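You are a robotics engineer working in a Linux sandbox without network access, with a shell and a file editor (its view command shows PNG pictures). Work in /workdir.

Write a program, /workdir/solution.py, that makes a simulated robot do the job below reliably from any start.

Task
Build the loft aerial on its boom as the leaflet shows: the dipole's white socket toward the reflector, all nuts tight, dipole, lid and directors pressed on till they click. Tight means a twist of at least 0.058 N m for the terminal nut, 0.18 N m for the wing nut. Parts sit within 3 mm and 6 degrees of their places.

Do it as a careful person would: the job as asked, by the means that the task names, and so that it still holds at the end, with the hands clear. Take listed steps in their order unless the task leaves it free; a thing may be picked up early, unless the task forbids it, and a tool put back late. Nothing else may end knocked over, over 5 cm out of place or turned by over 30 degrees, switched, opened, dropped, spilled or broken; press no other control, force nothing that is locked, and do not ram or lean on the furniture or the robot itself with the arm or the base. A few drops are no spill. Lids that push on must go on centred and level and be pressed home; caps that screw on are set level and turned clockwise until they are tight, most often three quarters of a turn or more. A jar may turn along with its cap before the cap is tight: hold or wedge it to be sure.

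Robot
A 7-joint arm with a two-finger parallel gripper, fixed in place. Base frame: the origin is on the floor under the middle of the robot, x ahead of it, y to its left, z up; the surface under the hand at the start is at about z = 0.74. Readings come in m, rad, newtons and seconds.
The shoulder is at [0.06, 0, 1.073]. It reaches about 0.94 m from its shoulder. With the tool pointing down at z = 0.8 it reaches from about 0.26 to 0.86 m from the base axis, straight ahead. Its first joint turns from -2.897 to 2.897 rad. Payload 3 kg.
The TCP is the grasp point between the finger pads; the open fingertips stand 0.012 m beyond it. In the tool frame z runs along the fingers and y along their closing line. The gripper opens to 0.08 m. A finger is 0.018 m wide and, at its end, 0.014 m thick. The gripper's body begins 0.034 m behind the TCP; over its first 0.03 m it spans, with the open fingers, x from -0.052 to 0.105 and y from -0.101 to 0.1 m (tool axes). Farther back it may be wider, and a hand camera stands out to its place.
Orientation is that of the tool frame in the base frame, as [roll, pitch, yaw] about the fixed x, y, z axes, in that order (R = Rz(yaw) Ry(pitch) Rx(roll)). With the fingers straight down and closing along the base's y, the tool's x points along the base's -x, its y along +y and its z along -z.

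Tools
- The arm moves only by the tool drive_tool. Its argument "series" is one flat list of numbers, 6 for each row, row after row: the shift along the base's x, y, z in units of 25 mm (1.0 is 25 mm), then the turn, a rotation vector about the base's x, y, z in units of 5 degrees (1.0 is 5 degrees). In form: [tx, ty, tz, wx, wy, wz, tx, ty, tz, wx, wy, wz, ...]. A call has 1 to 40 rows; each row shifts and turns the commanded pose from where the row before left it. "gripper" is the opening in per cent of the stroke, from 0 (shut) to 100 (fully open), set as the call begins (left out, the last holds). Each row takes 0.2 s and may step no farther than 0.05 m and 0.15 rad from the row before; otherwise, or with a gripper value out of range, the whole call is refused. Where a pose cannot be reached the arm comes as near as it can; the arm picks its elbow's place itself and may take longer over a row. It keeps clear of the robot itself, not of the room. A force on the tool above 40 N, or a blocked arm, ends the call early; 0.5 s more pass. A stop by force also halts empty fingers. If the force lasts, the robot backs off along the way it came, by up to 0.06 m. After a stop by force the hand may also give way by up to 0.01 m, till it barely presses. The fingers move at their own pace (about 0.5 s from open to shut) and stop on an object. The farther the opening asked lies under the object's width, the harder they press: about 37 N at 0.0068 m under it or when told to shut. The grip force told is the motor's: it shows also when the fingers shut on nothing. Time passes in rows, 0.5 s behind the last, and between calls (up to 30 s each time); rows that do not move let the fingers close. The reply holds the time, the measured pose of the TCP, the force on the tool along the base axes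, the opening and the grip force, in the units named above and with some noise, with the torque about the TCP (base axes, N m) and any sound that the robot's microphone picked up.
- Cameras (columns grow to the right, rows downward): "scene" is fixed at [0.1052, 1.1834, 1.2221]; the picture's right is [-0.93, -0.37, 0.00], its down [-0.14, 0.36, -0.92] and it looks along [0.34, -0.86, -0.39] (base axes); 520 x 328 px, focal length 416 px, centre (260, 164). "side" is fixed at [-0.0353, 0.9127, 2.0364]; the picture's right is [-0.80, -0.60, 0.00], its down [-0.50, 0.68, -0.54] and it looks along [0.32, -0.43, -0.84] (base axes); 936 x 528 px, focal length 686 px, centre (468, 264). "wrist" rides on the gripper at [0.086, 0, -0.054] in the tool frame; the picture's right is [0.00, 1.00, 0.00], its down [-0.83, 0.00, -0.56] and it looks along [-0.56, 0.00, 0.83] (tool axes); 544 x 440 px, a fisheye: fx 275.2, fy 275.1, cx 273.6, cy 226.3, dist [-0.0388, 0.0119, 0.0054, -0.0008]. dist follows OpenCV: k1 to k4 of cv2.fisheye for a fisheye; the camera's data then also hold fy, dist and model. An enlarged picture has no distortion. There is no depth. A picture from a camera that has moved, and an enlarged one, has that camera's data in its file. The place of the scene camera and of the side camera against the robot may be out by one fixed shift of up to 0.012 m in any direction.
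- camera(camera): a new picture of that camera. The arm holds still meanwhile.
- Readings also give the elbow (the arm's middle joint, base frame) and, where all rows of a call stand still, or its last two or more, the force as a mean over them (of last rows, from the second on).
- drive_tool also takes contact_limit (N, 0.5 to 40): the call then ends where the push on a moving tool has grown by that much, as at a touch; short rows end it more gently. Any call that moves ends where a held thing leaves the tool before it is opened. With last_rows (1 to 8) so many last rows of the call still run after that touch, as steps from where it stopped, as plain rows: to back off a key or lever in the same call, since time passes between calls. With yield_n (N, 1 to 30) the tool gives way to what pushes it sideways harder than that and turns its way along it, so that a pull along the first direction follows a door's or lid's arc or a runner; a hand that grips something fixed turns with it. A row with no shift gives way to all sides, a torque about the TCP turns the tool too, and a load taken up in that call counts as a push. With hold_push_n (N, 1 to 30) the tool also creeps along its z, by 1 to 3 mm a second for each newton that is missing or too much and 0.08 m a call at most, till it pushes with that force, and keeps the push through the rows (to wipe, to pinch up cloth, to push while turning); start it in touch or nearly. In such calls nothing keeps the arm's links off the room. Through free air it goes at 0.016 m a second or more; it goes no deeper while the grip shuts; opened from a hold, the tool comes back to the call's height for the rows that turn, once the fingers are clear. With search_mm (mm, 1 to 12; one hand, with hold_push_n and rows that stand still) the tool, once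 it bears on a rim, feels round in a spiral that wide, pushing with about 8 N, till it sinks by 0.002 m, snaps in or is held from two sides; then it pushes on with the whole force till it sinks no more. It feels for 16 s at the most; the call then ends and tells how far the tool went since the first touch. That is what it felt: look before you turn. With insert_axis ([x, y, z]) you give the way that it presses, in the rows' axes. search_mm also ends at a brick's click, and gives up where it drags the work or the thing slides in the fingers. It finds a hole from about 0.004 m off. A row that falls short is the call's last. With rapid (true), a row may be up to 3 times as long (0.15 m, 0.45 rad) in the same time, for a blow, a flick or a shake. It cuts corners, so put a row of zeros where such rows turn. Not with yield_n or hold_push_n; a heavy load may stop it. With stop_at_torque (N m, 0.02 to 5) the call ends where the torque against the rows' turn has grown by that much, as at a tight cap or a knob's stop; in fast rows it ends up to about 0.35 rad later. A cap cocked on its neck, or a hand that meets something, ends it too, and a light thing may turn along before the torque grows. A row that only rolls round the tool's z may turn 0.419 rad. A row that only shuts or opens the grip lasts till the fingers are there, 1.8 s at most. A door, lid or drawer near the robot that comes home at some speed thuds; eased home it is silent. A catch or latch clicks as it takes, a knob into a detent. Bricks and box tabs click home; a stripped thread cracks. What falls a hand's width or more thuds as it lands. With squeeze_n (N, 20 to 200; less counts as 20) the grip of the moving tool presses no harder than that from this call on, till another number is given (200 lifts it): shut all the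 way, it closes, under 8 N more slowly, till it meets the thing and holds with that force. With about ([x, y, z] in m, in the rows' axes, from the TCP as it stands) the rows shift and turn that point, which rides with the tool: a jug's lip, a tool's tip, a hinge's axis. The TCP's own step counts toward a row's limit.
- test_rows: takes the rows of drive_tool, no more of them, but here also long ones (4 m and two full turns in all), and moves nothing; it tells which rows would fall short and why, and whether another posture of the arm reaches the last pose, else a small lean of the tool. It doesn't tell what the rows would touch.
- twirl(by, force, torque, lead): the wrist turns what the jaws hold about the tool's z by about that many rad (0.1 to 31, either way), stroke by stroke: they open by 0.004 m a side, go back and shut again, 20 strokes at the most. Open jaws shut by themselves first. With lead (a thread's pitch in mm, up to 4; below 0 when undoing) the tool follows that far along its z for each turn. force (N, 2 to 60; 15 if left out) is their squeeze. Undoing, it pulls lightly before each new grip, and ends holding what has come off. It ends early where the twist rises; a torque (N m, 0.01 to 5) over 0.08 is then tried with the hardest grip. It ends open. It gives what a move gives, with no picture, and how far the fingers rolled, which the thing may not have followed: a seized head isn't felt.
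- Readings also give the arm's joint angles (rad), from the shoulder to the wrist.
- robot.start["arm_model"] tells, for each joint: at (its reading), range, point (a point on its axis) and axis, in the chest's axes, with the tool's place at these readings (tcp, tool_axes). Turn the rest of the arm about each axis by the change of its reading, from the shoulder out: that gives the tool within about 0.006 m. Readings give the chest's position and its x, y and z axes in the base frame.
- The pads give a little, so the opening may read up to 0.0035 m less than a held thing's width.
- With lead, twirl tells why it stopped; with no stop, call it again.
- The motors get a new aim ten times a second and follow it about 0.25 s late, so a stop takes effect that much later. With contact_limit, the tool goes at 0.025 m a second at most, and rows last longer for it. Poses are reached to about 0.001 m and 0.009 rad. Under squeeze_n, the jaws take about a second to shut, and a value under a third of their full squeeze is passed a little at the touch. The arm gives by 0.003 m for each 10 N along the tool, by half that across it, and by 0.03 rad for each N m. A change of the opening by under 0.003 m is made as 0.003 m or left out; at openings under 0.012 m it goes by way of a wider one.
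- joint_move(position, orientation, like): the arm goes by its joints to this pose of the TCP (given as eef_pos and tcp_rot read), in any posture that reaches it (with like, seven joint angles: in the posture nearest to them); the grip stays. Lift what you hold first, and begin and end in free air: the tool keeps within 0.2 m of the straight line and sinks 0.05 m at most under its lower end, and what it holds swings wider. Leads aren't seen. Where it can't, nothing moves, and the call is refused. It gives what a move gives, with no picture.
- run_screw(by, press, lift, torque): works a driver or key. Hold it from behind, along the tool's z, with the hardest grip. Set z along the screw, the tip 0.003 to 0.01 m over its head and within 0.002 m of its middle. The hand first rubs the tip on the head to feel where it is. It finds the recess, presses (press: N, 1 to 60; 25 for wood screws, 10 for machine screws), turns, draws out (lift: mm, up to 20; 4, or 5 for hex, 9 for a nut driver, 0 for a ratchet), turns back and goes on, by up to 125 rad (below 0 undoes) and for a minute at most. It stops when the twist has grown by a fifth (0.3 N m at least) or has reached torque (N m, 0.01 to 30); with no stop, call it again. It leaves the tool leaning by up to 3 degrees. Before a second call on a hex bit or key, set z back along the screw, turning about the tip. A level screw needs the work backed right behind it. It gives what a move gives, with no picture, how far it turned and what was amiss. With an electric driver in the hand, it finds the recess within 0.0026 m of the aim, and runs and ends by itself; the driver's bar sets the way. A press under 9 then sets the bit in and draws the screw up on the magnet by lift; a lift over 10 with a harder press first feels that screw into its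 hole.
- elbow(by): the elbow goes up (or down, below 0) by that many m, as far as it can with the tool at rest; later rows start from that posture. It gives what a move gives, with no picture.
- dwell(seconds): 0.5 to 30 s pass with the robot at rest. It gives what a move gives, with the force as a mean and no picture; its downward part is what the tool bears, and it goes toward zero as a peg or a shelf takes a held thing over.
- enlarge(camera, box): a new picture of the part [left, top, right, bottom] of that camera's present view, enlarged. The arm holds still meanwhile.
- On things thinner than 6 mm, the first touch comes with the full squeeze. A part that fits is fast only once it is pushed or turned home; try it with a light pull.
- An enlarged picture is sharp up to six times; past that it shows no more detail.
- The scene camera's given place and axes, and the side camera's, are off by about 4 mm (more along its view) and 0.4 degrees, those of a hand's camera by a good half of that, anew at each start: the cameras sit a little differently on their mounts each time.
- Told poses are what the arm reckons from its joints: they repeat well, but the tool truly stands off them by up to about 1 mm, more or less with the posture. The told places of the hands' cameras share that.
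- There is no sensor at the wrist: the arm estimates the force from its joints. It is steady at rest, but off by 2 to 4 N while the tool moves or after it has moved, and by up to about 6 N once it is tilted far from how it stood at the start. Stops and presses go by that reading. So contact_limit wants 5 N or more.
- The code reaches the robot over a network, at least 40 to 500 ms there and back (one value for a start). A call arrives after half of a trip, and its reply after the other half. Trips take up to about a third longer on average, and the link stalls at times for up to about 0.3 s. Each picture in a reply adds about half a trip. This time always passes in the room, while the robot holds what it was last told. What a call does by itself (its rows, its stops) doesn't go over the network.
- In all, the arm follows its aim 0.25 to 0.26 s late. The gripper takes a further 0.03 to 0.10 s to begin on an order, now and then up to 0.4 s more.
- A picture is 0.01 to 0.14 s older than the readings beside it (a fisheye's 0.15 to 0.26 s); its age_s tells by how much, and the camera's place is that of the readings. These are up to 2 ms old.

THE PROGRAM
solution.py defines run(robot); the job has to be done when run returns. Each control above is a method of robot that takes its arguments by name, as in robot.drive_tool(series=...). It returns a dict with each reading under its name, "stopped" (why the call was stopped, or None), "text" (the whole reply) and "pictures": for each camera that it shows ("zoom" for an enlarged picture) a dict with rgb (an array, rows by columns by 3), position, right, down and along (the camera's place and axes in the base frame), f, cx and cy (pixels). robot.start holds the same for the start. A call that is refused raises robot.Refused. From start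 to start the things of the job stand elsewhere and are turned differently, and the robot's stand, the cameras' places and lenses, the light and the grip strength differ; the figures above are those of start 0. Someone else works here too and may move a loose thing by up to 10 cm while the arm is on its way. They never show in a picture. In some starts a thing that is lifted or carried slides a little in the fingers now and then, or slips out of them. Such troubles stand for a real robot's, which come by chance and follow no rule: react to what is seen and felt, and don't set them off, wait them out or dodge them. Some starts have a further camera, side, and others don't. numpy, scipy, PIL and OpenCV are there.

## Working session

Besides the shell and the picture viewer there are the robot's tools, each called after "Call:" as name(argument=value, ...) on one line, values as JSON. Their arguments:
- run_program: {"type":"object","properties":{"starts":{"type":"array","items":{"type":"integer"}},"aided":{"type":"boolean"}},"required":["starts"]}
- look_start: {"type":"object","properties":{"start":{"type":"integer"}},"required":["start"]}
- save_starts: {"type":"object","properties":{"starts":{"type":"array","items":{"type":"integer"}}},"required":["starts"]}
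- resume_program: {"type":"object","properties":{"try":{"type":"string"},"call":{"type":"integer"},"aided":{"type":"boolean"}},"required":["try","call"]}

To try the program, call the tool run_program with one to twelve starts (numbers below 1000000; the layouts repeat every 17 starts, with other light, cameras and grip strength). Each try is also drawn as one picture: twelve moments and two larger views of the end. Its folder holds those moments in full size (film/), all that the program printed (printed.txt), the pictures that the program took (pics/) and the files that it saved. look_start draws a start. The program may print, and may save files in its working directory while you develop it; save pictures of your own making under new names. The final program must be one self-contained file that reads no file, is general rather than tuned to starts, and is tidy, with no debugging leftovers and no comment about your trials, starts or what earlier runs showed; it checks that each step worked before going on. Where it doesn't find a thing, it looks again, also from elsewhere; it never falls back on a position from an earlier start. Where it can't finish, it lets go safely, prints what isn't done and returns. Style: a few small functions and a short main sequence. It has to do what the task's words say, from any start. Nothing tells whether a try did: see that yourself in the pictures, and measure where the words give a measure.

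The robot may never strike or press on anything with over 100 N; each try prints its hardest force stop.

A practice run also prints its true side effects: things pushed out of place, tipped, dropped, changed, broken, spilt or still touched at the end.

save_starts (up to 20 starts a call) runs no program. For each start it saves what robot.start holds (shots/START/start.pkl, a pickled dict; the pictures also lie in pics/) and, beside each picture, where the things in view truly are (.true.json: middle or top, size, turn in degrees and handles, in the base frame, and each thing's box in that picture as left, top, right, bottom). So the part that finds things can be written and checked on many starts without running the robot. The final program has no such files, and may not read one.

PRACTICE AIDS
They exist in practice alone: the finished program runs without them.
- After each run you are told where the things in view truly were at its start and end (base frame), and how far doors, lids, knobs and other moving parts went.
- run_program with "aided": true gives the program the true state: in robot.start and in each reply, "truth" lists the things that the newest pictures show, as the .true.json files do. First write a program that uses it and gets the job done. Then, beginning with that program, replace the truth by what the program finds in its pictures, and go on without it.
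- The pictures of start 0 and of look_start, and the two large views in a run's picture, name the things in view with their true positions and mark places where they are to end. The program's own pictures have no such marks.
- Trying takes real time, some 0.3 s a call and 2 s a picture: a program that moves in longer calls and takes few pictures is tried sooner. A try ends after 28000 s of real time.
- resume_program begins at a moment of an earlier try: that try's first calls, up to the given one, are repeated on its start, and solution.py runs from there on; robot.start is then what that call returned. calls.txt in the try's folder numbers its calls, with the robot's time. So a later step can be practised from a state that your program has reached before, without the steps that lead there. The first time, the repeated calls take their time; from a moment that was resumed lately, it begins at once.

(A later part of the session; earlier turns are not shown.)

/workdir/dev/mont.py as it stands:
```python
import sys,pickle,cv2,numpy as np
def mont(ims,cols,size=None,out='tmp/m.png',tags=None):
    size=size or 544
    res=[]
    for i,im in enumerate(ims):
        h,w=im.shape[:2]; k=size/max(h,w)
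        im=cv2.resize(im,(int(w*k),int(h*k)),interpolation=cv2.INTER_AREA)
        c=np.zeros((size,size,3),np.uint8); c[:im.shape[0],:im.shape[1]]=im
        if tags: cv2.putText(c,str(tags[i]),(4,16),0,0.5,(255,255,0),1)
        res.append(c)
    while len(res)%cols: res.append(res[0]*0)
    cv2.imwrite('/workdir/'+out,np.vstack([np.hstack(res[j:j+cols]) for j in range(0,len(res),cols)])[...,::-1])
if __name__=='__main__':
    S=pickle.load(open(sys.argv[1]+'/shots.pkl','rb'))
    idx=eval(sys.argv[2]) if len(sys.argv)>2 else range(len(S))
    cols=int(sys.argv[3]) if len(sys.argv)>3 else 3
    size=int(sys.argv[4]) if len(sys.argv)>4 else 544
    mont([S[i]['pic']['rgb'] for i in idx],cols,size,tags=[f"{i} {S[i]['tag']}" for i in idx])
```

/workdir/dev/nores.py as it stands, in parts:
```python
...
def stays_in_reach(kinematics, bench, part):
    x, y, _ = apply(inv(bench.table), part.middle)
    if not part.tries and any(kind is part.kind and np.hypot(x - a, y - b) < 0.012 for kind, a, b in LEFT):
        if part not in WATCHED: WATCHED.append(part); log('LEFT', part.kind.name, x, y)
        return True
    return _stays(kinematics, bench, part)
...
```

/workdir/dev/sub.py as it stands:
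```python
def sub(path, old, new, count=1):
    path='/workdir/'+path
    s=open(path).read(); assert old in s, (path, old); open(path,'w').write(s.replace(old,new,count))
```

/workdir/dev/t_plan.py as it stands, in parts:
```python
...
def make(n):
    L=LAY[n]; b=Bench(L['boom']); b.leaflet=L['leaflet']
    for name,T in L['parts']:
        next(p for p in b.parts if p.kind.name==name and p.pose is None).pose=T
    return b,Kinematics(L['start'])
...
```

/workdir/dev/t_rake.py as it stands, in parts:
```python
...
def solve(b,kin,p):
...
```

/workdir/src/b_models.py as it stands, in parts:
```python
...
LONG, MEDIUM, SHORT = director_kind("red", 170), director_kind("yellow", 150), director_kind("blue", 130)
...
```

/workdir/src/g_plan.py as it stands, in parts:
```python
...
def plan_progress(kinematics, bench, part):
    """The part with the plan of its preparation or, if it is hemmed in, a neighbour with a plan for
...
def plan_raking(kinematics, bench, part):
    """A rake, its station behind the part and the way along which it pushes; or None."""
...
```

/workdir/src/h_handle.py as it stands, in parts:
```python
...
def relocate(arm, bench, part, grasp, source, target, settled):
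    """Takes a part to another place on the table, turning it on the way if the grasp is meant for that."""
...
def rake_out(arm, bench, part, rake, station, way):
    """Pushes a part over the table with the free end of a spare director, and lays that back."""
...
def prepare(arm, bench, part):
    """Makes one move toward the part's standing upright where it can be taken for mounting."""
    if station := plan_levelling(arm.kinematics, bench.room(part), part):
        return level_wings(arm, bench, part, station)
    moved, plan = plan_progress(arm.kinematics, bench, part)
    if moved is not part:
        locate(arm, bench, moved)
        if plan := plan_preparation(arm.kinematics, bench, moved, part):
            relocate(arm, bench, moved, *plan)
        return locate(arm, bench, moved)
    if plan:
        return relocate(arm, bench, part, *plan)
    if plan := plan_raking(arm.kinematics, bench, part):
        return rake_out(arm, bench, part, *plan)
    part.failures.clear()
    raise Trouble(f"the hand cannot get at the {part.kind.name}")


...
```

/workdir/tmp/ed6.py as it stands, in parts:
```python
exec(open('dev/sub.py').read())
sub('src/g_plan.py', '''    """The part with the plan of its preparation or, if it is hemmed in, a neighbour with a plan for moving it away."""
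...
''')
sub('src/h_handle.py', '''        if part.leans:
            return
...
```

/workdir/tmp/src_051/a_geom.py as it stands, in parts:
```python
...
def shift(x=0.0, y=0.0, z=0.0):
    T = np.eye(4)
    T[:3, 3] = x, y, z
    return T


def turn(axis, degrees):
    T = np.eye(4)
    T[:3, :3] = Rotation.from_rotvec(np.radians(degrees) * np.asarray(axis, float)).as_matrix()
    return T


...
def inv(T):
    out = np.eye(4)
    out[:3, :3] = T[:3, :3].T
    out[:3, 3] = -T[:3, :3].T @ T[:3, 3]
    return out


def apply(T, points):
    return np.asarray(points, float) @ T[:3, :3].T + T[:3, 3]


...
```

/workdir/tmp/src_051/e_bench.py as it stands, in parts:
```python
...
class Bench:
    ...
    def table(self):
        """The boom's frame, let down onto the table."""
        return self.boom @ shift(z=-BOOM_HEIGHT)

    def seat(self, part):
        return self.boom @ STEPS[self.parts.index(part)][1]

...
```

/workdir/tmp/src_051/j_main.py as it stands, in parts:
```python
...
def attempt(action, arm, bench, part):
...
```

```bash
cd /workdir && cat src/i_mount.py src/j_main.py src/e_bench.py
```

```text
# ---------------------------------------------------------------- mounting

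def seat_offset(view, bench, part):
    """How far sideways the boom and what is on it appear from where they are reckoned to be."""
    fixed = [(BOOM, bench.boom)] + [(other.shape, other.pose) for other in bench.parts if other.mounted]
    front = view.hand() + [(part.shape, view.tool @ inv(part.grasp.tool))]

    def scene(values):
        things = [(shape, shift(*values) @ T) for shape, T in fixed]
        return [(view, *thing, front + [other for other in things if other is not thing]) for thing in things]

    values, _ = fit(scene, (1.0 * MM, 1.0 * MM, 0.8 * MM), (1.5, 0.8, 0.4, 0.2))
    log('seat', _, values @ view.tool[:3, :3] * 1000)
    return shift(*values[:2])


def line_up(arm, bench, part, seat, posture):
    """Carries the part to above its seat, measures both there and lines them up. Returns the seat's pose."""
    room = bench.room(part)
    clear = next((z for z in np.arange(0.01, 0.08, 0.002) if room.around(part.shape, shift(z=z) @ seat) > 0.006), 0.08)
    carry(arm, bench, part, shift(z=clear + 0.01) @ seat @ part.grasp.tool, posture)
    stretch = [seat[:3, 3] + 0.055 * s * bench.boom[:3, 0] for s in SIDES]
    body = np.clip(corners(part, arm.tool @ inv(part.grasp.tool)), seat[:3, 3] - 0.06, seat[:3, 3] + 0.09)
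    view = arm.look(np.vstack([stretch, body]), 0.004)
    held, share = in_hand(view, part, bench.things(part))
    distance, angle = gap(held, part.grasp.tool)
    if share < 0.45 or distance > 4.5 * MM or angle > 3:
        raise Trouble(f"the {part.kind.name} has shifted in the fingers")
    part.grasp.tool = held
    seat = seat_offset(view, bench, part) @ seat
    for z in sorted({clear - 0.003, min(clear - 0.003, 0.015)}, reverse=True):
        if not arm.settle(shift(z=z) @ seat @ held, inv(held)[:3, 3], contact_limit=8):
            break
    return seat


def height(arm, part, seat):
    log('   where', (inv(seat) @ arm.tool @ inv(part.grasp.tool))[:3, 3] * 1000)
    return (arm.tool @ inv(part.grasp.tool) - seat)[2, 3]


def feel_in(arm, push):
    arm.drive([], rest=5, hold_push_n=push, search_mm=3)


def lower_home(arm, part, seat):
    """Lets a part down over its studs."""
    for _ in range(5):
        arm.move(shift(z=-height(arm, part, seat) - 3 * MM) @ arm.aim, step=0.003, contact_limit=6)
        if height(arm, part, seat) < 5.5 * MM:
            return
        feel_in(arm, 10)
        if height(arm, part, seat) > 10 * MM:
            along_boom = (inv(seat) @ arm.tool @ inv(part.grasp.tool))[0, 3]
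            arm.move(shift(z=2 * MM) @ arm.aim, shift(*2 * MM * Z - along_boom * seat[:3, 0]) @ arm.aim,
                     contact_limit=6)
    raise Trouble(f"the {part.kind.name} does not go over its stud")


def press_on(arm, part, seat):
    """Presses a part on till it clicks or, with no click heard, withstands a light pull."""
    snaps = arm.snaps
    for push in (25, 30, 30):
        feel_in(arm, push)
        left = height(arm, part, seat)
        if left < 8 * MM and arm.snaps > snaps:
            return
        if left < 2.5 * MM and not arm.move(shift(z=0.008) @ arm.aim, step=0.001, contact_limit=8):
            return
    raise Trouble(f"the {part.kind.name} did not click")


def set_on_thread(arm, part, seat):
    feel_in(arm, 6)
    if not 2.5 * MM < height(arm, part, seat) < 9.6 * MM:
        raise Trouble(f"the {part.kind.name} missed its stud")


def rolled(T, degrees, step):
    return [T @ turn(Z, angle) for angle in np.linspace(0, degrees, int(abs(degrees) / step) + 2)[1:]]


def stroke(arm, end):
    """Rolls the hand on to an end pose. True if the nut stops it twice at the same place."""
    def left():
        return (heading(arm.aim[:3, 0]) - heading(end[:3, 0]) + 60) % 360 - 60

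    stopped_at = np.inf
    while not arm.drive(rolled(end @ turn(Z, -left()), left(), 5.5), stop_at_torque=0.45):
        log('   torque stop at', left())
        gained, stopped_at = stopped_at - left(), left()
        arm.drive(rolled(arm.aim, -12, 5))
        if gained < 12:
            return True
    return False


def start_thread(arm, part, seat):
    """Gives a nut about half a turn in the grip, and makes sure by a light pull that it has caught."""
    set_on_thread(arm, part, seat)
    axis, degrees = shift(*inv(part.grasp.tool)[:2, 3]), np.degrees(arm.kinematics.high[6] - 0.35 - arm.joints[6])
    arm.drive([T @ inv(axis) for T in rolled(arm.aim @ axis, min(200, degrees), 8)], hold_push_n=4)
    started = arm.aim
    arm.move(shift(z=0.008) @ started, step=0.001, contact_limit=9)
    if gap(arm.tool, started)[0] > 3 * MM:
        raise Trouble(f"the {part.kind.name} did not catch the thread")
    arm.move(started)


def screw_on_wing_nut(arm, part, seat):
    """Starts the nut, then turns it by its wings with half-open fingers, stroke by stroke."""
    start_thread(arm, part, seat)
    end = pointing_down(apply(seat, (0, 0, 0.019)), heading(-arm.tool[:3, 0]))
    arm.grip(0.02)
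    part.grasp, part.pose, back = None, seat, 180
    for count in range(24):
        above = shift(z=0.022) @ end
        left = (heading(arm.aim[:3, 0]) - heading(end[:3, 0]) + 60) % 360 - 60
        arm.drive(between(arm.aim, above @ turn(Z, -left), 0.012) + rolled(above @ turn(Z, -left), left - back, 22))
        if not arm.move(end @ turn(Z, -back), step=0.01, contact_limit=8):
            back = 40 + (back - 100) % 180
        elif stroke(arm, end):
            log('   tight after', count + 1)
            return
        else:
            back = 220
    raise Trouble("the wing nut did not come tight")


def screw_on_terminal_nut(arm, part, seat):
    """Twirls the nut down till the twist stops it twice at the same place or, with the fingers
    slipping at the end of its thread, three times running."""
    set_on_thread(arm, part, seat)
    part.grasp, part.pose, turned, stops = None, seat, 0.0, 0
    for _ in range(9):
        reading = arm.call("twirl", by=20, force=20, torque=0.08, lead=0.65 * (turned < 42))
        roll = abs(float(re.search(r"fingers rolled: (\S+)", reading["text"])[1]))
        turned, stops = turned + roll, (stops + 1) * ("twist" in (reading["stopped"] or ""))
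        if (stops and roll < 0.3) or (stops > 2 and turned > 42):
            arm.call("twirl", by=0.5, force=20, torque=0.11)
            return
    raise Trouble("the terminal nut did not come tight")


FASTENERS = {REFLECTOR: lower_home, BOARD: lower_home, WING_NUT: screw_on_wing_nut, TERMINAL_NUT: screw_on_terminal_nut}


def release(arm, bench, part):
    """Opens the fingers as far as there is room, if they are still shut, and lifts the hand."""
    if part.grasp:
        width, room = round(part.grasp.hold.width / MM), bench.room(part)
        openings = [w for w in (width + 12, width + 8) if w <= 80 and room.around(hand_shape(w), arm.tool) > 1.5 * MM]
        arm.grip((openings + [width + 4])[0] * MM)
    part.grasp, above = None, shift(z=0.045) @ arm.aim
    if not any(arm.move(above, step=0.01, contact_limit=12) for _ in range(3)):
        raise Trouble(f"the fingers are caught on the {part.kind.name}")


def seated(view, bench, part):
    """Whether the view shows the part on its seat."""
    kind, blockers = part.kind, view.hand() + bench.things(part)
    spread = (1.5 * MM,) * 3 + (0.02, 0.02, 1.0 if kind is WING_NUT else 0.02)
    values, share = fit(lambda at: [(view, part.shape, about_middle(kind, part.pose, at), blockers)],
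                        spread, (1.5, 0.8, 0.4, 0.3))
    log('seated', len(VIEWS) - 1, kind.name, share, values[:3] * 1000, np.degrees(values[3:]), check(kind, part.pose))
    return share > 0.5 and np.linalg.norm(values[:3]) < 3 * MM and np.linalg.norm(values[3:5]) < np.radians(4)


def inspect(arm, bench, part):
    """Makes sure of a mounted part from where the hand is, or else from other sides."""
    if not seated(arm.look(corners(part, part.pose)), bench, part):
        views = (look_at(arm, bench, part.middle, part.kind.radius + 0.01, 0.15 + part.kind.radius, side, part)
                 for side in ((0.4, -0.7, 1), (0.7, 0.3, 1), Z))
        if not any(seated(view, bench, part) for view in views):
            raise Trouble(f"the {part.kind.name} is not on its seat")


def mount(arm, bench, part, grasp, source, seat, posture):
    log('MOUNT', part.kind.name, 'hold', part.kind.holds.index(grasp.hold), 'margin', grasp.margin, 'q7', posture[6])
    take(arm, bench, part, grasp, source)
    seat = line_up(arm, bench, part, seat, posture)
    FASTENERS.get(part.kind, press_on)(arm, part, seat)
    release(arm, bench, part)
    part.pose, part.mounted = bench.seat(part), True
    if part.kind is WING_NUT:
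        part.pose = part.pose @ turn(Z, heading(arm.tool[:3, 0]) - heading(bench.boom[:3, 0]) + 30)
    inspect(arm, bench, part)


# ---------------------------------------------------------------- the job

def advance(arm, bench, part):
    """Mounts the part if it stands ready, else makes one move toward that."""
    locate(arm, bench, part)
    room = bench.room(part)
    for margin in () if part.leans else MARGINS:
        if plan := plan_mount(arm.kinematics, bench, room, part, part.pose, margin):
            return mount(arm, bench, part, *plan)
    return prepare(arm, bench, part)


def rescue(arm, bench, part):
    """Moves a part out of the way of what is yet to be mounted."""
    locate(arm, bench, part)
    if not stays_in_reach(arm.kinematics, bench, part):
        prepare(arm, bench, part)


def attempt(action, arm, bench, part):
    bench.in_work = part
    try:
        action(arm, bench, part)
    except Trouble as trouble:
        print(f"Starting again: {trouble}.")
        log('TROUBLE', trouble)
        for _ in range(3):
            with contextlib.suppress(Trouble):
                return recover(arm, bench, isinstance(trouble, Bump))


def do_step(arm, bench, part):
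    """Works on a part till it is mounted, or till an earlier one has had to come off again."""
    for later in bench.parts[bench.parts.index(part) + 1:]:
        for _ in range(4):
            if later.pose is not None and (later.glimpsed or not stays_in_reach(arm.kinematics, bench, later)):
                attempt(rescue, arm, bench, later)
    while bench.left_to_mount()[:1] == [part]:
        if part.tries >= 24 or part.vain_searches > 2:
            raise Trouble(f"the {part.kind.name} could not be mounted")
        part.tries += 1
        attempt(advance, arm, bench, part)


def look_round(arm, bench):
    """Finds the boom, the leaflet and the parts."""
    for _ in range(3):
        bench.boom = find_boom(arm)
        if calibrate(arm, bench):
            bench.leaflet = find_leaflet(arm, bench)
            return survey(arm, bench, bench.parts)
    raise Trouble("the boom could not be measured")


def run(robot):
    arm, bench = Arm(robot), Bench()
    try:
        look_round(arm, bench)
        while bench.left_to_mount():
            do_step(arm, bench, bench.left_to_mount()[0])
        print("The aerial is built.")
    except Trouble as trouble:
        print(f"Stopped: {trouble}. Not mounted: {', '.join(part.kind.name for part in bench.left_to_mount())}.")
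    with contextlib.suppress(Trouble):
        withdraw(arm)


# ---------------------------------------------------------------- keeping clear of things

ROLLED_OVER = 1.9
SLANTS = ((0, -0.5, 1), (0.45, 0.3, 1), (-0.45, 0.3, 1))
TRAVEL_HEIGHTS = np.array((0.05, 0.08, 0.13, 0.18, 0.24, 0.31, 0.38, 0.46))


class Part:
    """A part's pose is None while it is not known, and its grasp is None unless it is in the hand.
    It may have tumbled into any of its rests, or lean on something; a glimpse needs a closer look."""

    def __init__(self, kind):
        self.kind, self.shape, self.pose, self.grasp, self.mounted = kind, kind.shape, None, None, False
        self.failures, self.source, self.last_spot, self.vain_searches, self.tries = [], None, None, 0, 0
        self.tumbled = self.leans = self.glimpsed = False
        self.slants = itertools.cycle(SLANTS)

    middle = property(lambda self: apply(self.pose, self.kind.middle))

    def lose(self, spot):
        self.pose, self.grasp, self.mounted, self.leans, self.last_spot = None, None, False, False, spot

    def setbacks(self, tool):
        """The cost of trying again near poses of the tool that have failed: too high after two failures."""
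        count = sum(distance < 0.008 and angle < 12 for distance, angle in (gap(tool, T) for T in self.failures))
        return (0.0, 2.0, np.inf)[min(count, 2)]


class Bench:
    """What is known to stand where, in the base frame. Part n is meant for step n."""

    def __init__(self, boom=None):
        self.boom, self.leaflet, self.parts = boom, None, [Part(kind) for kind, _ in STEPS]
        self.in_work = None

    @property
    def table(self):
        """The boom's frame, let down onto the table."""
        return self.boom @ shift(z=-BOOM_HEIGHT)

    def seat(self, part):
        return self.boom @ STEPS[self.parts.index(part)][1]

    def loose(self):
        return [part for part in self.parts if part.pose is not None and not part.mounted]

    def left_to_mount(self):
        return [part for part in self.parts if not part.mounted]

    def missing(self):
        return [part for part in self.parts if part.pose is None]

    def fixtures(self):
        return [(BOOM, self.boom), (NEXT_TABLE, self.table)] + [(LEAFLET, self.leaflet)] * (self.leaflet is not None)

    def things(self, without=None):
        return self.fixtures() + [(part.shape, part.pose) for part in self.parts
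                                  if part is not without and part.pose is not None]

    def room(self, without=None):
        return Room(self.table, self.things(without), 0.1 if self.missing() else 0.016)

    def room_ahead(self, part):
        """The room as it will be when the part's step comes."""
        earlier = self.parts[:self.parts.index(part)]
        later = [(other.shape, other.pose) for other in self.parts[len(earlier) + 1:] if other.pose is not None]
        return Room(self.table, self.fixtures() + later + [(other.shape, self.seat(other)) for other in earlier])


class Room:
    """Tells how much room the hand, its load and the forearm have among some things."""

    def __init__(self, table, things, headroom=0.016):
        self.table, self.to_table, self.headroom = table, inv(table), headroom
        self.cloud = np.vstack([apply(pose, shape.cloud) for shape, pose in things]).astype(np.float32)
        self.tree = cKDTree(self.cloud)

    def over_table(self, shape, T):
        return apply(self.to_table @ T, shape.corners)[:, 2].min()

    def set_down(self, shape, T):
        return shift(z=-self.over_table(shape, T)) @ T

    def around(self, shape, T, most=0.02):
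        to_walls = ((WALL_X, WALL_Y) - apply(self.to_table @ T, shape.corners)[:, :2]).min()
        return min(to_walls, shape.clearance((self.cloud - np.float32(T[:3, 3])) @ np.float32(T[:3, :3]), most))

    def forearm_clear(self, kinematics, postures, margin=0.016):
        """For each posture, whether the balls that stand for the arm's links keep clear."""
        tools, axes, joints = kinematics.forward(postures)
        wrist, along, across = joints[:, 5], axes[:, 4], axes[:, 5]
        spots = np.stack([tools[:, :3] @ (0, 0, -0.19, 1), tools[:, :3] @ (0, 0, -0.255, 1),
                          wrist, wrist + 0.075 * across, wrist + 0.055 * across - 0.11 * along,
                          wrist - 0.22 * along, joints[:, 3]], 1)
        x, y, z = apply(self.to_table, spots).transpose(2, 0, 1)
        return (np.minimum.reduce([WALL_X - x, WALL_Y - y, z, self.tree.query(spots)[0]]) > 0.064 + margin).all(1)

    def passable(self, bodies, poses, margin):
        """Whether the bodies, each a shape with its pose in the tool, keep a margin at all the tool's poses."""
        return all(self.around(shape, T @ held, margin) >= margin for T in poses for shape, held in bodies)


def route(arm, room, goal, posture, bodies):
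    """The poses along the lowest clear way from above the hand to above a goal, and their postures."""
    kinematics, heights = arm.kinematics, room.table[2, 3] + TRAVEL_HEIGHTS
    for margin in (0.016, 0.009, 0.002):
        for first, last in zip(kinematics.lifts(arm.aim, arm.joints, heights),
                               kinematics.lifts(goal, posture, heights)):
            postures = np.linspace(first, last, 2 + int(np.abs((last - first) * (3, 3, 2, 2, 1, 1, 1)).max() / 0.1))
            middle = list(kinematics.forward(postures)[0])
            lowest = min(room.over_table(shape, T @ held) for T in middle for shape, held in bodies)
            slants = [T for low, high in ((arm.aim, middle[0]), (goal, middle[-1]))
                      if np.linalg.norm((high - low)[:2, 3]) > 0.01 for T in between(low, high, 0.012)]
            if (lowest > room.headroom and room.forearm_clear(kinematics, postures, margin).all()
                    and room.passable(bodies, middle, margin) and room.passable(bodies, slants, 0.002)):
                if margin < 0.016: log('   narrow', margin, middle[-1][2, 3])
                return middle, postures
    raise NoWay("there is no clear way for the hand")


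def by_rows(arm, poses, postures, goal):
    """Follows a route in rows, and at its end brings the elbow to where it was planned."""
    if not arm.move(*thinned([arm.aim] + poses + [goal])[1:-1]):
        return False
    swings = int(np.abs(arm.joints - postures[-1]).max() / 0.3 + 0.2)
    with contextlib.suppress(Trouble):
        for posture in np.linspace(arm.joints, postures[-1], 1 + swings)[1:]:
            arm.swing(poses[-1], posture)
    return not arm.reading["stopped"]


def by_joints(arm, poses, postures, _):
    """Follows a route posture by posture."""
    arm.move(poses[0])
    for T, posture in list(zip(poses, postures))[:0:-3][::-1]:
        if not arm.reading["stopped"]:
            arm.swing(T, posture)
    return not arm.reading["stopped"]


def travel(arm, room, goal, posture, load=()):
    """Takes the hand to a pose in free air; by the joints if the wrist has to roll over or the rows fall short."""
    bodies, gently = [(hand_shape(round(arm.opening / MM)), np.eye(4)), *load], {"contact_limit": 15} if load else {}
    for follow in (by_rows, by_joints)[int(max(abs(posture[4]), abs(arm.joints[4])) > ROLLED_OVER):]:
        if follow is by_joints: log('   by joints', arm.joints, posture)
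        if follow(arm, *route(arm, room, goal, posture, bodies), goal) and arm.move(goal, **gently):
            return
        if arm.reading["stopped"]:
            break
    reason = (arm.reading["stopped"] or "out of reach").split(";")[0]
    raise (Bump if "force" in reason else Trouble)(f"a move fell short ({reason})")


def thinned(poses):
    """Leaves out the poses that lie close to the one before."""
    kept = poses[:2]
    for T, following in zip(poses[2:-2], poses[3:-1]):
        distance, angle = gap(kept[-1], following)
        if distance > 0.045 or angle > 8:
            kept.append(T)
    return kept + poses[-2:]


def viewpoint(arm, room, target, distance, side, blockers):
    """A reachable, clear pose from which the camera sees the target, as nearly from that side as
    may be, with its posture."""
    lens = arm.mount @ turn(X, 10) @ shift(z=distance)
    poses = np.array([T @ shift(*-lens[:3, 3]) for yaw in range(0, 360, 20) for lean in (-55, -45, -34, -24, -10, 10)
                      for T in [pointing_down(target, yaw, lean)]])
    postures, reached = arm.kinematics.postures(poses)
    eyes = (poses @ arm.mount)[:, :3, 3]
    off_side = np.arccos(np.clip((eyes - target) @ side / distance / np.linalg.norm(side), -1, 1))
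    cost = 3 * off_side + 0.3 * np.abs(postures - arm.joints).sum(1) + arm.kinematics.strain(postures)
    for (shape, T), margin in itertools.product(blockers, (0.012, 0.006, 0.0)):
        if np.linalg.norm(apply(T, shape.corners) - target, axis=1).min() < 0.3:
            cost += [2.5 * shape.hides(apply(inv(T), [target]), apply(inv(T), eye), margin)[0] for eye in eyes]
    reached &= room.forearm_clear(arm.kinematics, postures)
    for i in np.flatnonzero(reached)[np.argsort(cost[reached])]:
        if room.passable([(hand_shape(80), np.eye(4))], [poses[i], shift(z=0.05) @ poses[i]], 0.02):
            return poses[i], postures[i]
    raise NoWay("the camera cannot get a sight of the place")
```

```bash
cd /workdir && cat src/b_models.py dev/nores.py dev/t_rake.py dev/t_hard.py dev/main.py dev/brief.sh dev/inject2.py
```

```text
# ---------------------------------------------------------------- the aerial, the leaflet and the hand (mm)

SIDES = (-1, 1)
LOOKS_LIKE = {"black": "light", "yellow": "gold"}
TABLE_Z, BOOM_HEIGHT = 0.7404, 0.08
WALL_X, WALL_Y, TABLE_FRONT = 0.845, 0.50, -0.22
DIPOLE_X, TERMINAL_Y = 80, 19
DIRECTOR_X = (140, 190, 240, 290, 340, 390, 440)


def boom_shape():
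    """Origin at the foot of the stud, x toward the directors."""
    solids = [("light", box((-58.5, 454.5), (-7.3, 7.3), (-14.8, 0))), ("light", post(0, 0, (-1, 10.5), 3))]
    solids += [("black", box(x, (-7.5, 7.5), (-15, 0.1))) for x in ((-61, -58.5), (454.5, 457))]
    solids += [("light", post(x, 0, (-1, 4.3), 2.5)) for x in (DIPOLE_X,) + DIRECTOR_X]
    for x in (39.5, 364.5):
        solids += [("foot", box((x - 19.6, x + 19.6), (-34.6, 34.6), (-80, -75.6))),
                   ("foot", post(x, 0, (-76, -15), 11))]
    return Shape(solids, 1.5)


def reflector_shape():
    """Origin under the bracket's hole, where it rests on the boom."""
    solids = [("light", box((-43, 17), (-9.7, 9.7), (0, 2))), ("hole", post(0, 0, (1.9, 2.05), 3.9))]
    solids += [("mirror", box((-44.8, -42.8), (-120, 120), (z, z + 9.8))) for z in (20.2, 40.2)]
    solids += [("mirror", box((-44.8, -42.8), (-22, 22), (0, 50)))]
    for s in SIDES:
        solids += [("mirror", box((-43, 17), (7.8 * s, 9.7 * s), (-12, 1))),
                   ("light", box((-43, -17.3), (12 * s, 120 * s), (-40, -38.4)))]
        solids += [("mirror", box((-44.8, -42.8), (12 * s, 120 * s), (z, z + 9.8))) for z in (-40, -19.9, 0.1)]
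        solids += [("mirror", box((-44.8, -42.8), (a * s, b * s), (-40, 50))) for a, b in ((9, 22), (111, 120))]
    return Shape(solids, 1.5)


def wing_nut_shape():
    wing = np.array([(6.4, 1.1), (11.5, 3.3), (17.1, 12), (16, 17.7), (11.5, 17.9), (6.4, 9.7)])
    return Shape([("gold", post(0, 0, (0, 9.2), 6.9))]
                 + [("gold", plate(wing * (s, 1), (-1.5, 1.5))) for s in SIDES], 0.5)


def dipole_shape():
    """Origin where it rests on the boom; the socket points along -x."""
    solids = [("black", box((-23.8, 23.8), (-34.8, 34.8), (0, 12))),
              ("black", box((-21.7, 21.7), (-32.7, 32.7), (11, 15))), ("light", rod((-23, 0, 7), (-38, 0, 7), 5))]
    arc = [(16 * np.cos(a), 102 + 16 * np.sin(a)) for a in np.linspace(0, np.pi, 5)]
    for s in SIDES:
        solids += [("black", box((-20, 20), (7.8 * s, 11 * s), (-12, 1))),
                   ("gold", post(0, TERMINAL_Y * s, (14, 24), 2)),
                   ("tube", rod((16 * s, -102, 8), (16 * s, 102, 8), 4, sides=8))]
        solids += [("tube", rod((a[0], s * a[1], 8), (b[0], s * b[1], 8), 4, sides=8)) for a, b in zip(arc, arc[1:])]
    return Shape(solids, 1.0)


def board_shape():
    solids = [("green", box((-16, 16), (-28, 28), (0, 1.6))), ("coil", box((-7, 7), (-5, 5), (1, 13.6)))]
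    return Shape(solids + [("hole", post(0, TERMINAL_Y * s, (-0.05, 1.65), 2.85)) for s in SIDES], 0.7)


def terminal_nut_shape():
    return Shape([("gold", post(0, 0, (0, 5), 5.1)), ("gold", post(0, 0, (3.8, 18.2), 7.1)),
                  ("hole", post(0, 0, (-0.05, 18.25), 2.2))], 0.5)


def lid_shape():
    """The thin second solid stands for the rim of its opening."""
    return Shape([("light", box((-23.8, 23.8), (-34.8, 34.8), (0, 30))),
                  ("light", box((-21.8, 21.8), (-32.8, 32.8), (-0.05, 0.1)))], 1.0)


def director_shape(colour, length):
    """Origin where it rests on the boom; the rod lies along y."""
    solids = [(colour, box((-9.9, 9.9), (-11.9, 11.9), (0, 16.7)))]
    solids += [(colour, box((-9.9, 9.9), (7.9 * s, 11.9 * s), (-12, 0))) for s in SIDES]
    for s in SIDES:
        joint = (0, s * (length / 2 - 4), 10.8)
        solids += [("tube", rod((0, 11 * s, 10.8), joint, 4, sides=8)),
                   (colour, rod(joint, (0, s * length / 2, 10.8), 4.5, sides=12))]
    return Shape(solids, 0.8)


def leaflet_shape():
    """Origin in the middle of its lower edge; it leans back along x."""
    return Shape([("paper", plate(((0, 0), (1, 4), (147, 269), (149, 268), (3, 0)), (-210, 210))),
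                  ("prop", plate(((10, 0), (135, 240), (193, 0)), (-170, 170))),
                  ("prop", box((3, 193), (-218, 218), (0, 1)))], 3.0)


def finger_shape():
    """What the camera sees of a finger, with its pad's face at y = 0."""
    return Shape([("pad", box((-8.65, 8.65), (-0.3, 9.1), (-7.5, 7.5))),
                  ("finger", box((-8.65, 8.65), (9.1, 14), (-7.5, 7.5))),
                  ("shank", np.vstack([box((-8.65, 8.65), (8, 15), (-7.5,)), box((-10, 10), (19, 33), (-27,))]))], 0.4)


@functools.lru_cache(maxsize=None)
def hand_shape(opening, seen=False):
    """The room that the hand takes up, in the tool's frame, or just what of it the camera sees."""
    y, solids = opening / 2, [box((-21, 21), (-103, 103), (-50, -34.5))]
    for s in SIDES:
        solids += [box((-9, 9), (s * y, s * (y + 15)), (-7.5, 9 if seen else 12)),
                   np.vstack([box((-9, 9), (s * y, s * (y + 15)), (-4,)),
                              box((-10, 10), (s * (y + 8), s * (y + (32 if seen else 25.5))), (-22, -34))])]
    if not seen:
        solids += [box((-32, 32), (-104, 104), (-115, -50)), box((-52, 52), (-90, 90), (-165, -115)),
                   plate(((94, -47), (115, -76), (95, -90), (73, -61)), (-16, 16)),
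                   box((30, 90), (-8, 8), (-105, -68)), box((-53, -30), (-30, 30), (-90, -43))]
    return Shape([("hand", solid) for solid in solids], 20.0)


BOOM, LEAFLET, FINGER = boom_shape(), leaflet_shape(), finger_shape()
FLOOR = Shape([("floor", box((-600, 900), (-900, 1000 * TABLE_FRONT), (-1, 0)))], 200.0)
NEXT_TABLE = Shape([("clutter", box((-560, -420), (-200, 85), (0, 25)))], 3.0)


class Hold:
    """A place for the TCP on a part and the axis that the fingers close along. A firm hold serves
    for mounting. To clear the table, the hand may take it higher by its slack. In a rough hold the
    part may turn as the fingers close, by about its twist."""

    def __init__(self, point, axis, width, firm=False, slack=4.5, twist=0.0):
        self.point, self.axis, self.width = np.array(point) * MM, axis, width * MM
        self.firm, self.slack, self.twist, self.rough = firm, slack * MM, twist, bool(twist)


class Kind:
    """A kind of part. Its rests are the ways it can lie on a table: upright, then tipped ever
    farther; the first few are usual. Its twins are the turns about its upright that leave it the same."""

    def __init__(self, name, shape, colour, holds=(), tips=(), usual=1, twins=(0, 180)):
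        self.name, self.shape, self.colour, self.holds, self.usual = name, shape, colour, holds, usual
        self.twins = [turn(Z, angle) for angle in twins]
        self.middle = (shape.low + shape.high) / 2
        self.radius = np.linalg.norm(shape.corners - self.middle, axis=1).max()
        self.rests = [self.resting(T) for T in (np.eye(4), *tips)]

    def resting(self, T):
        """The turned part with its middle over the origin and its lowest point at z = 0."""
        return shift(*-apply(T, self.middle)[:2], -apply(T, self.shape.corners)[:, 2].min()) @ T


def director_kind(colour, length):
    holds = [Hold((0, 0, z), X, 19.8, firm=True) for z in (13, 23)]
    holds += [Hold((17 * s, 0, 3.2), Y, 23.8, slack=2.5) for s in SIDES]
    holds += [Hold((0, 0, z), Y, 23.8, slack=6.5) for z in (-4.5, -9)]
    holds += [Hold((0, y * s, 10.8), axis, 8, slack=10)
              for y in (25, 42, length / 2 - 6) for s in SIDES for axis in (X, Z)]
    return Kind(f"{colour} director", director_shape(colour, length), LOOKS_LIKE.get(colour, colour), holds,
                tips=[turn(Y, 90), turn(Y, 180)], usual=2)


REFLECTOR = Kind("reflector", reflector_shape(), "light", tips=[turn(Y, 39), turn(Y, -90)], twins=(0,), holds=[
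    Hold((-43.8, 0, 38), X, 2, firm=True), Hold((0, 0, -4), Y, 19.4, slack=10),
    *(Hold((-43.8, 45 * s, 45), X, 2) for s in SIDES)])
WING_NUT = Kind("wing nut", wing_nut_shape(), "gold", usual=5,
                tips=[turn(X, 90) @ turn(Z, roll) for roll in (0, 18.5, -18.5)] + [turn(X, 121)], holds=[
    Hold((0, 0, 15.5), Y, 13.8, firm=True), Hold((0, 0, 14.5), X, 34.2, slack=14), Hold((0, 0, 6.6), Z, 13.3, slack=10),
    *(Hold((-2.3 * s, 0, 10.5), turn(Y, 38 * s)[:3, 0], 30.3, slack=10) for s in SIDES)])
DIPOLE = Kind("dipole", dipole_shape(), "light", tips=[turn(Y, a) for a in (90, 158, 197.5)], twins=(0,), holds=[
    Hold((0, 0, 10), Y, 69.6, firm=True), Hold((-35, 0, 7), Y, 10, slack=10), Hold((-40, 0, 9), Y, 10),
    *(Hold((0, y * s, 8), X, width) for y, width in ((22, 47.6), (48, 40), (66, 40), (82, 40)) for s in SIDES)])
BOARD = Kind("matching board", board_shape(), "green", tips=[turn(Y, 127), turn(X, 152.5), turn(Y, 180)], holds=[
    Hold((0, 0, 15), X, 14, firm=True), Hold((0, 0, 17), Y, 10),
    Hold((0, 0, 0.8), X, 32, slack=8), Hold((0, 0, 0.8), Y, 56, slack=8)])
TERMINAL_NUT = Kind("terminal nut", terminal_nut_shape(), "gold", tips=[turn(X, 90), turn(X, 180)], usual=2,
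                    twins=range(0, 360, 30), holds=[
    *(Hold((0, 0, 24.7), turn(Z, angle)[:3, 0], 14, firm=True) for angle in range(0, 180, 30)),
    Hold((0, 0, 11), X, 14, slack=10), Hold((0, 0, 9), Z, 18, slack=10)])
LID = Kind("lid", lid_shape(), "light", tips=[turn(Y, 90), turn(X, 90), turn(Y, 180)], holds=[
    Hold((0, 0, 22), X, 47.6, firm=True), Hold((0, 0, 22), Y, 69.6, slack=10),
    *(Hold((0, 22 * s, 22), X, 47.6, slack=10) for s in SIDES)])
LONG, MEDIUM, SHORT = director_kind("red", 170), director_kind("yellow", 150), director_kind("blue", 130)
LOOK_ALIKES = ((LONG,), (SHORT,), (BOARD,), (MEDIUM, WING_NUT, TERMINAL_NUT), (LID, DIPOLE, REFLECTOR))
SHEET = Kind("leaflet", LEAFLET, "paper", twins=(0,))

# The leaflet's steps: each kind with its seat in the boom's frame.
STEPS = [(kind, shift(*np.array(seat) * MM)) for kind, seat in (
    (REFLECTOR, (0, 0, 0)), (WING_NUT, (0, 0, 2)), (DIPOLE, (DIPOLE_X, 0, 0)), (BOARD, (DIPOLE_X, 0, 16)),
    *((TERMINAL_NUT, (DIPOLE_X, TERMINAL_Y * s, 17.6)) for s in SIDES), (LID, (DIPOLE_X, 0, 12)),
    *zip([LONG] * 2 + [MEDIUM] * 2 + [SHORT] * 3, [(x, 0, 0) for x in DIRECTOR_X]))]
LEFT = {(LID, 0.09, 0.07), (LID, 0.02, 0.12), (BOARD, 0.15, 0.06), (WING_NUT, -0.03, -0.09), (SHORT, 0.33, 0.07), (DIPOLE, -0.03, 0.1)}
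WATCHED = []
_stays = stays_in_reach
def stays_in_reach(kinematics, bench, part):
    x, y, _ = apply(inv(bench.table), part.middle)
    if not part.tries and any(kind is part.kind and np.hypot(x - a, y - b) < 0.012 for kind, a, b in LEFT):
        if part not in WATCHED: WATCHED.append(part); log('LEFT', part.kind.name, x, y)
        return True
    return _stays(kinematics, bench, part)
_run, _do_step = run, do_step
class Enough(Exception): pass
def do_step(arm, bench, part):
    k = bench.parts.index(part)
    if WATCHED and all(p.mounted for p in WATCHED): raise Enough
    save_state(arm, bench, f's{k}'); log('==== STEP', k, part.kind.name, 't', arm.reading['time'])
    _do_step(arm, bench, part)
def run(robot):
    robot = watch(robot)
    try:
        _run(robot)
    except Enough: print('enough')
    except Exception:
        log(traceback.format_exc()); print('EXCEPTION')
    log('END calls', CALLS[0])
    dump()
__n=__name__; __name__='x'; exec(open('/workdir/dev/t_hard.py').read()); __name__=__n
HARD=eval('['+open('/workdir/tmp/hardlist.txt').read()+']')
def solve(b,kin,p):
    out=[]
    for o in b.loose():
        if o is not p and cKDTree(apply(o.pose,o.shape.cloud)).query(p.middle)[0]<0.14:
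            for cost,move in places([b.room(o),Room(b.table,[(ELBOW_ROOM,shift(*p.middle))])],o,o.pose,o.middle,0): o.pose=move@o.pose; break
    for _ in range(4):
        r=plan_raking(kin,b,p)
        if not r: return 'FAIL',out
        rake,s,way=r; p.pose=shift(*way)@p.pose
        out.append(f"{(way@b.table[:3,:3])[:2].round(2)} {rake.part.kind.name[0]}{'U'*upright(rake.part.pose)} l{lean(s.tool)} w{s.posture[4]:.1f}")
        room=b.room(p)
        if any(pickups(kin,room,p,p.pose,grasps_at(room,p,p.pose,p.kind.holds,CARRY_LEANS,MARGINS[1]))): return 'ok',out
    return 'LOOP',out
if __name__=='__main__':
  for n in (HARD[int(sys.argv[1])::2] if len(sys.argv[1])==1 else eval(sys.argv[1])):
    b,kin,p=case(n); t=time.time(); at=apply(inv(b.table),p.middle)[:2].round(3)
    r,out=solve(b,kin,p)
    print(n,r,p.kind.name[:8],at,'up%.1f'%p.pose[2,2],'; '.join(out),round(time.time()-t),flush=True)
exec(open('/workdir/dev/t_plan.py').read().replace("if __name__=='__main__':","if 0:"))
def case(n):
    """A part dropped or moved near the boom at its step."""
    rng=np.random.default_rng(n); b,kin=make(n%17); k=int(rng.choice(14,p=np.array([1,3,2,2,1,1,2,1,1,1,1,1,1,1])/19))
    for p in b.parts[:k]: p.pose=b.seat(p); p.mounted=True
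    p=b.parts[k]; sx=apply(inv(b.boom),b.seat(p)[:3,3])[0]
    for _ in range(2000):
        rest=p.kind.rests[rng.integers(len(p.kind.rests)) if rng.random()<0.4 else rng.integers(min(p.kind.usual,len(p.kind.rests)))]
        T=b.table@shift(sx+rng.normal(0,0.07),rng.normal(0,0.055))@turn(Z,rng.uniform(0,360))@rest
        if b.room(p).around(p.shape,T)>0.001 and min(s.clearance(apply(inv(P)@T,p.shape.cloud),0.01) for s,P in b.things(p))>0.001: p.pose=T; return b,kin,p
if __name__=='__main__':
    for n in eval(sys.argv[1]):
        b,kin,p=case(n); t=time.time()
        m=next(filter(None,(plan_mount(kin,b,b.room(p),p,p.pose,mg) for mg in MARGINS)),None)
        o,r=(p,m) if m else plan_progress(kin,b,p)
        print(n,'ok' if r else 'FAIL','other' if o is not p else '',p.kind.name,apply(inv(b.table),p.middle)[:2].round(3),'up %.2f'%p.pose[2,2],round(time.time()-t),flush=True)
_run, _do_step = run, do_step
def do_step(arm, bench, part):
    k = bench.parts.index(part)
    save_state(arm, bench, f's{k}'); log('==== STEP', k, part.kind.name, 't', arm.reading['time'])
    _do_step(arm, bench, part)
def run(robot):
    robot = watch(robot)
    try:
        _run(robot)
    except Exception:
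        log(traceback.format_exc()); print('EXCEPTION')
    log('END calls', CALLS[0])
    dump()
#!/bin/bash
# brief.sh RUN : the log without calls, numbers shortened
grep -v '^   >' /workdir/runs/*$1*/log.txt | grep -vE "   try|   hyp|   roll|SWING|STATE" | sed -E 's/([0-9]\.[0-9]{2})[0-9]+/\1/g; s/ director//g; s/terminal nut/tnut/g; s/matching //g; s/true d //' | cut -c1-${2:-170}
# practice only: lets each part fall once, over the boom
_carry, DROPPED, _do2 = carry, set(), do_step
def carry(arm, bench, part, goal, posture):
    k = bench.parts.index(part)
    if k in INJECT and k not in DROPPED and sum(p.mounted for p in bench.parts) >= min(k, AFTER):
        DROPPED.add(k); rng = np.random.default_rng(int(arm.reading['time'] * 10))
        room, load = bench.room(part), (part.shape, inv(part.grasp.tool))
        bodies = [(hand_shape(80), np.eye(4)), load]
        for _ in range(300):
            spot = apply(bench.boom, (min(0.42, STEPS[k][1][0, 3] + rng.uniform(-0.12, 0.08)), rng.uniform(-0.3, 0.6) * part.kind.radius, rng.uniform(0.035, 0.09)))
            T = turn(Z, rng.uniform(0, 360) if rng.random() < 0.4 else heading(bench.boom[:3, 0]) - heading(np.cross(part.pose[:3, 1], Z)) + rng.normal(0, 20) + rng.choice((0, 180))) @ part.pose
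            T = shift(*(spot - apply(T, part.kind.middle))) @ T @ part.grasp.tool
            if not room.passable(bodies, [T, shift(z=0.05) @ T, shift(z=0.1) @ T], 0.012): continue
            for i, q in reachable(arm.kinematics, room, [T]):
                travel(arm, room, T, q, [load]); arm.grip(0.08); arm.move(shift(z=0.05) @ arm.aim); arm.grip(0)
                raise Trouble('INJECTED drop of ' + part.kind.name)
    return _carry(arm, bench, part, goal, posture)
INJECT, AFTER = (0, 2, 3, 6, 7, 8, 9, 10, 11, 12), 0
def do_step(arm, bench, part):
    if part.kind not in (TERMINAL_NUT, WING_NUT): _do2(arm, bench, part)
```

```bash
cd /workdir && cat dev/t_plan.py | head -40; cat tmp/hardlist.txt | head -c 600; cat dev/final.sh dev/build.sh
```

```text
exec(open('/workdir/dev/tools.py').read())
LAY=pickle.load(open('/workdir/tmp/layouts.pkl','rb'))
def make(n):
    L=LAY[n]; b=Bench(L['boom']); b.leaflet=L['leaflet']
    for name,T in L['parts']:
        next(p for p in b.parts if p.kind.name==name and p.pose is None).pose=T
    return b,Kinematics(L['start'])
def lean(T): return round(np.degrees(np.arcsin(-T[2,0])))
def prep(kin,b,p,out,tag):
    r=plan_progress(kin,b,p)
    if r[0] is not p: tag='!!other:'+tag
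    p,r=r
    if not r: out.append(f'!!{tag}FAIL {p.kind.name} {apply(inv(b.table),p.pose[:3,3])[:2].round(3)} up={upright(p.pose)}'); return False
    g,s,d,T=r
    side=np.linalg.norm(((s.laden[1]-s.laden[0])*[[1],[1],[0],[0]])[:3,3])
    out.append(f"{tag}{p.kind.name[:3]}{b.parts.index(p)}({lean(s.tool)}>{lean(d.tool)}{' rough' if g.hold.rough else ' h%d'%p.kind.holds.index(g.hold)}{' side%d'%(side*1000) if side>0 else ''}{' tight' if g.margin<0.005 else ''}{' tw%d'%g.hold.twist if g.hold.rough else ''})")
    p.pose=T; return True
def sim(n,rng=None):
    b,kin=make(n); out=[]; t=time.time(); ok=True
    if rng is not None:
        for p in rng.choice(b.parts,4,replace=False):
            for _ in range(50):
                a=rng.uniform(0,2*np.pi); d=rng.uniform(0.03,0.1); T=about_middle(p.kind,p.pose,np.r_[d*np.cos(a),d*np.sin(a),0,0,0,rng.normal(0,0.3)])
                q=apply(inv(b.table)@T,p.shape.corners)
                if b.room(p).around(p.shape,T)>0.008 and q[:,1].min()>-0.21 and q[:,1].max()<0.3 and np.linalg.norm(T[:2,3])<max(0.9,np.linalg.norm(p.pose[:2,3])): p.pose=T; break
    for k,p in enumerate(b.parts):
        if p.kind in (REFLECTOR,DIPOLE,LONG,MEDIUM,SHORT) and k in (0,2,7):
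            for o in b.parts[k+1:]:
                if not stays_in_reach(kin,b,o): prep(kin,b,o,out,'early:')
        for _ in range(7):
            m=next(filter(None,(plan_mount(kin,b,b.room(p),p,p.pose,mg) for mg in MARGINS)),None)
            if m: break
            if not prep(kin,b,p,out,''): break
        if not m: ok=False; out.append('!!NOMOUNT '+p.kind.name)
        p.pose=b.seat(p); p.mounted=True
    return ok,out,time.time()-t
if __name__=='__main__':
    for n in eval(sys.argv[1]):
        ok,out,t=sim(n%17,np.random.default_rng(n) if n>=17 else None)
        print(n,ok,len(out),round(t),' '.join(o for o in out if len(sys.argv)>2 or '!!' in o),flush=True)
1,3,6,7,8,9,11,12,14,15,16,19,21,22,25,28,30,35,36,38,39,45,50,59,60,61,63,67,68,69,70,71,73,77,78,81,84,86,88,89,90,91,92,99,104,105,108,111,112,118,122,123,124,127,130,132,138,143,145,146,149,161,162,164,165,166,167,169,171,173,175,177,181,185,189,193,197,203,211,213,221,223,225,231,235,237,#!/bin/bash
# final.sh : builds the tidy solution.py (no log lines)
cd /workdir
cat src/[a-y]_*.py | grep -vE '^\s*(if .*: )?log\(' > solution.py
python3 -m py_compile solution.py && wc -l solution.py
grep -nE '\blog\(|check\(|VIEWS' solution.py | grep -v 'np.log'
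python3 -m pyflakes solution.py 2>/dev/null
#!/bin/bash
# build.sh main.py : joins the sources and a main part into solution.py
cd /workdir; cat src/[a-y]_*.py "$@" > solution.py; python3 -m py_compile solution.py && wc -l solution.py
```

```bash
cd /workdir && ls tmp/*.txt | tail -20; ls runs | tail -30
```

```text
tmp/a.txt
tmp/a5.txt
tmp/a6.txt
tmp/a7.txt
tmp/a8.txt
tmp/b.txt
tmp/d0.txt
tmp/d1.txt
tmp/hard0.txt
tmp/hard1.txt
tmp/hardlist.txt
tmp/p0.txt
tmp/p1.txt
tmp/p_a.txt
tmp/p_b.txt
045_start273
045_start282
046_start273
046_start282
046_start289
046_start297
047_start289
048_start282
049_start273
049_start274
049_start277
049_start280
049_start281
049_start287
050_start273
050_start274
050_start277
050_start280
051_start298
051_start299
051_start300
051_start301
051_start302
051_start303
051_start304
051_start305
051_start306
051_start307
051_start308
051_start309
```

```bash
cd /workdir && cat > dev/t_far.py <<'EOF'
__n=__name__; __name__='x'; exec(open('/workdir/dev/t_rake.py').read()); __name__=__n
def put(layout,kind,x,y,rod,rest=0,step=0):
    b,kin=make(layout)
    p=min((p for p in b.parts if p.kind is kind),key=lambda p:np.linalg.norm(p.middle[:2]-(x,y)))
    p.pose=shift(x,y,b.table[2,3])@turn(Z,rod-90)@kind.rests[rest]
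    return b,kin,p
if __name__=='__main__':
  for args in [(13,LONG,0.916,-0.332,-109,0),(13,LONG,0.916,-0.332,-109,1),(2,SHORT,0.781,0.495,176,0),(2,SHORT,0.781,0.495,176,1),(2,SHORT,0.803,0.594,-96,1)]:
    b,kin,p=put(*args); t=time.time()
    o,r=plan_progress(kin,b,p)
    print(args[0],args[2:],'table',apply(inv(b.table),p.middle)[:2].round(3),'progress',r and (o is p, r[0].hold.twist, r[0].hold.point.round(3)),round(time.time()-t)); t=time.time()
    print('   rake',solve(b,kin,p),round(time.time()-t),flush=True)
EOF
OMP_NUM_THREADS=1 timeout 560 python dev/t_far.py
```

```text
(no output)
```

```bash
cd /workdir && head -20 dev/tools.py; sed -i "s/^__n=__name__; __name__='x'; exec(open('\/workdir\/dev\/t_rake.py').read()); __name__=__n/__m=__name__; __name__='x'; exec(open('\/workdir\/dev\/t_rake.py').read()); __name__=__m/" dev/t_far.py; OMP_NUM_THREADS=1 timeout 560 python dev/t_far.py
```

```text
import sys,pickle,glob,json,time
sys.path.insert(0,'/workdir/dev')
from mont import mont
for _f in sorted(glob.glob('/workdir/src/[a-y]_*.py')): exec(compile(open(_f).read(),_f,'exec'))
np.set_printoptions(precision=4,suppress=True,linewidth=160)
def toolpose(p,r):
    T=shift(*p); T[:3,:3]=Rotation.from_euler('xyz',r).as_matrix(); return T
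def load(run):
    S=pickle.load(open(f'/workdir/runs/{run}/shots.pkl','rb'))
    V=[]
    for s in S:
        v=View(s['pic'],toolpose(s['pos'],s['rot']),s.get('w',0.08)); v.tag=s['tag']; v.truth=s.get('truth'); V.append(v)
    return V
def mkview(s):
    T=s['told']
    v=View(dict(rgb=cv2.imdecode(s['rgb'],1),f=s['f'],cx=s['centre'][0]+.5,cy=s['centre'][1]+.5,position=T[:3,3],right=T[:3,0],down=T[:3,1],along=T[:3,2]),s['tool'],s['camera'],s['opening'],s.get('tc'))
    v.told=T; v.tag=s['tag']; return v
class Lazy:
    def __init__(s,raw): s.raw=raw; s.c={}
    def __len__(s): return len(s.raw)
13 (0.916, -0.332, -109, 0) table [0.697 0.197] progress (False, 0.0, array([-0.017,  0.   ,  0.003])) 3
   rake ('FAIL', ['[ 0.06 -0.06] y l-19 w-0.3']) 13
13 (0.916, -0.332, -109, 1) table [0.697 0.197] progress (False, 0.0, array([-0.017,  0.   ,  0.003])) 3
   rake ('FAIL', ['[ 0.06 -0.06] y l-19 w-0.3']) 14
2 (0.781, 0.495, 176, 0) table [0.518 0.331] progress (True, np.float64(63.408572928049246), array([-0.003,  0.047,  0.011])) 1
   rake ('ok', ['[ 0.06 -0.06] r l-19 w-0.3']) 5
2 (0.781, 0.495, 176, 1) table [0.518 0.331] progress (True, np.float64(76.48456995801989), array([-0.   ,  0.038, -0.001])) 1
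   rake ('ok', ['[ 0.06 -0.06] r l-19 w-0.3']) 5
2 (0.803, 0.594, -96, 1) table [0.463 0.416] progress None 2
   rake ('ok', ['[ 0.11 -0.07] r l-19 w-0.3', '[-0.05 -0.08] r l19 w0.3']) 6
```

```bash
cd /workdir && python - <<'EOF'
exec(open('dev/sub.py').read())
sub('src/h_handle.py','''    if plan:
        return relocate(arm, bench, part, *plan)
    if plan := plan_raking(arm.kinematics, bench, part):
        return rake_out(arm, bench, part, *plan)
    part.failures.clear()
''','''    if raking := (not plan or plan[0].hold.twist > 42) and plan_raking(arm.kinematics, bench, part):
        return rake_out(arm, bench, part, *raking)
    if plan:
        return relocate(arm, bench, part, *plan)
    part.failures.clear()
    part.dead_ends += 1
''')
sub('src/e_bench.py','''        self.failures, self.source, self.last_spot, self.vain_searches, self.tries = [], None, None, 0, 0
''','''        self.failures, self.source, self.last_spot = [], None, None
        self.tries = self.vain_searches = self.dead_ends = 0
''')
sub('src/j_main.py','''        for _ in range(4):
            if later.pose is not None and (later.glimpsed or not stays_in_reach(arm.kinematics, bench, later)):
                attempt(rescue, arm, bench, later)
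''','''        for _ in range(5):
            if later.pose is not None and later.dead_ends < 2:
                if later.glimpsed or not stays_in_reach(arm.kinematics, bench, later):
                    attempt(rescue, arm, bench, later)
''')
sub('src/j_main.py','''part.tries >= 24 or part.vain_searches > 2:''','''part.tries >= 24 or part.vain_searches > 2 or part.dead_ends > 4:''')
EOF
cat > dev/t_two.py <<'EOF'
__k=__name__; __name__='x'; exec(open('/workdir/dev/t_far.py').read()); __name__=__k
for layout,k,x,y,rest in [(300%17,3,0.14,0.04,3),(300%17,3,0.14,0.04,1),(302%17,4,0.18,0.042,1)]:
  for yaw in (0,60,120):
    b,kin=make(layout)
    for p in b.parts[:k]: p.pose=b.seat(p); p.mounted=True
    p=b.parts[k]; p.pose=b.table@shift(x,y)@turn(Z,yaw)@p.kind.rests[rest]; t=time.time()
    o,r=plan_progress(kin,b,p)
    print(layout,p.kind.name,rest,yaw,'progress',r and (o is p, r[0].hold.twist),'rake',solve(b,kin,p),round(time.time()-t),flush=True)
EOF
(OMP_NUM_THREADS=1 nohup python dev/t_two.py > tmp/two.txt 2>&1; OMP_NUM_THREADS=1 nohup python dev/t_rake.py "HARD" > tmp/rake_all.txt 2>&1) > /dev/null 2>&1 &
bash dev/build.sh dev/log.py dev/nores.py
```

```text
2232 solution.py
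```

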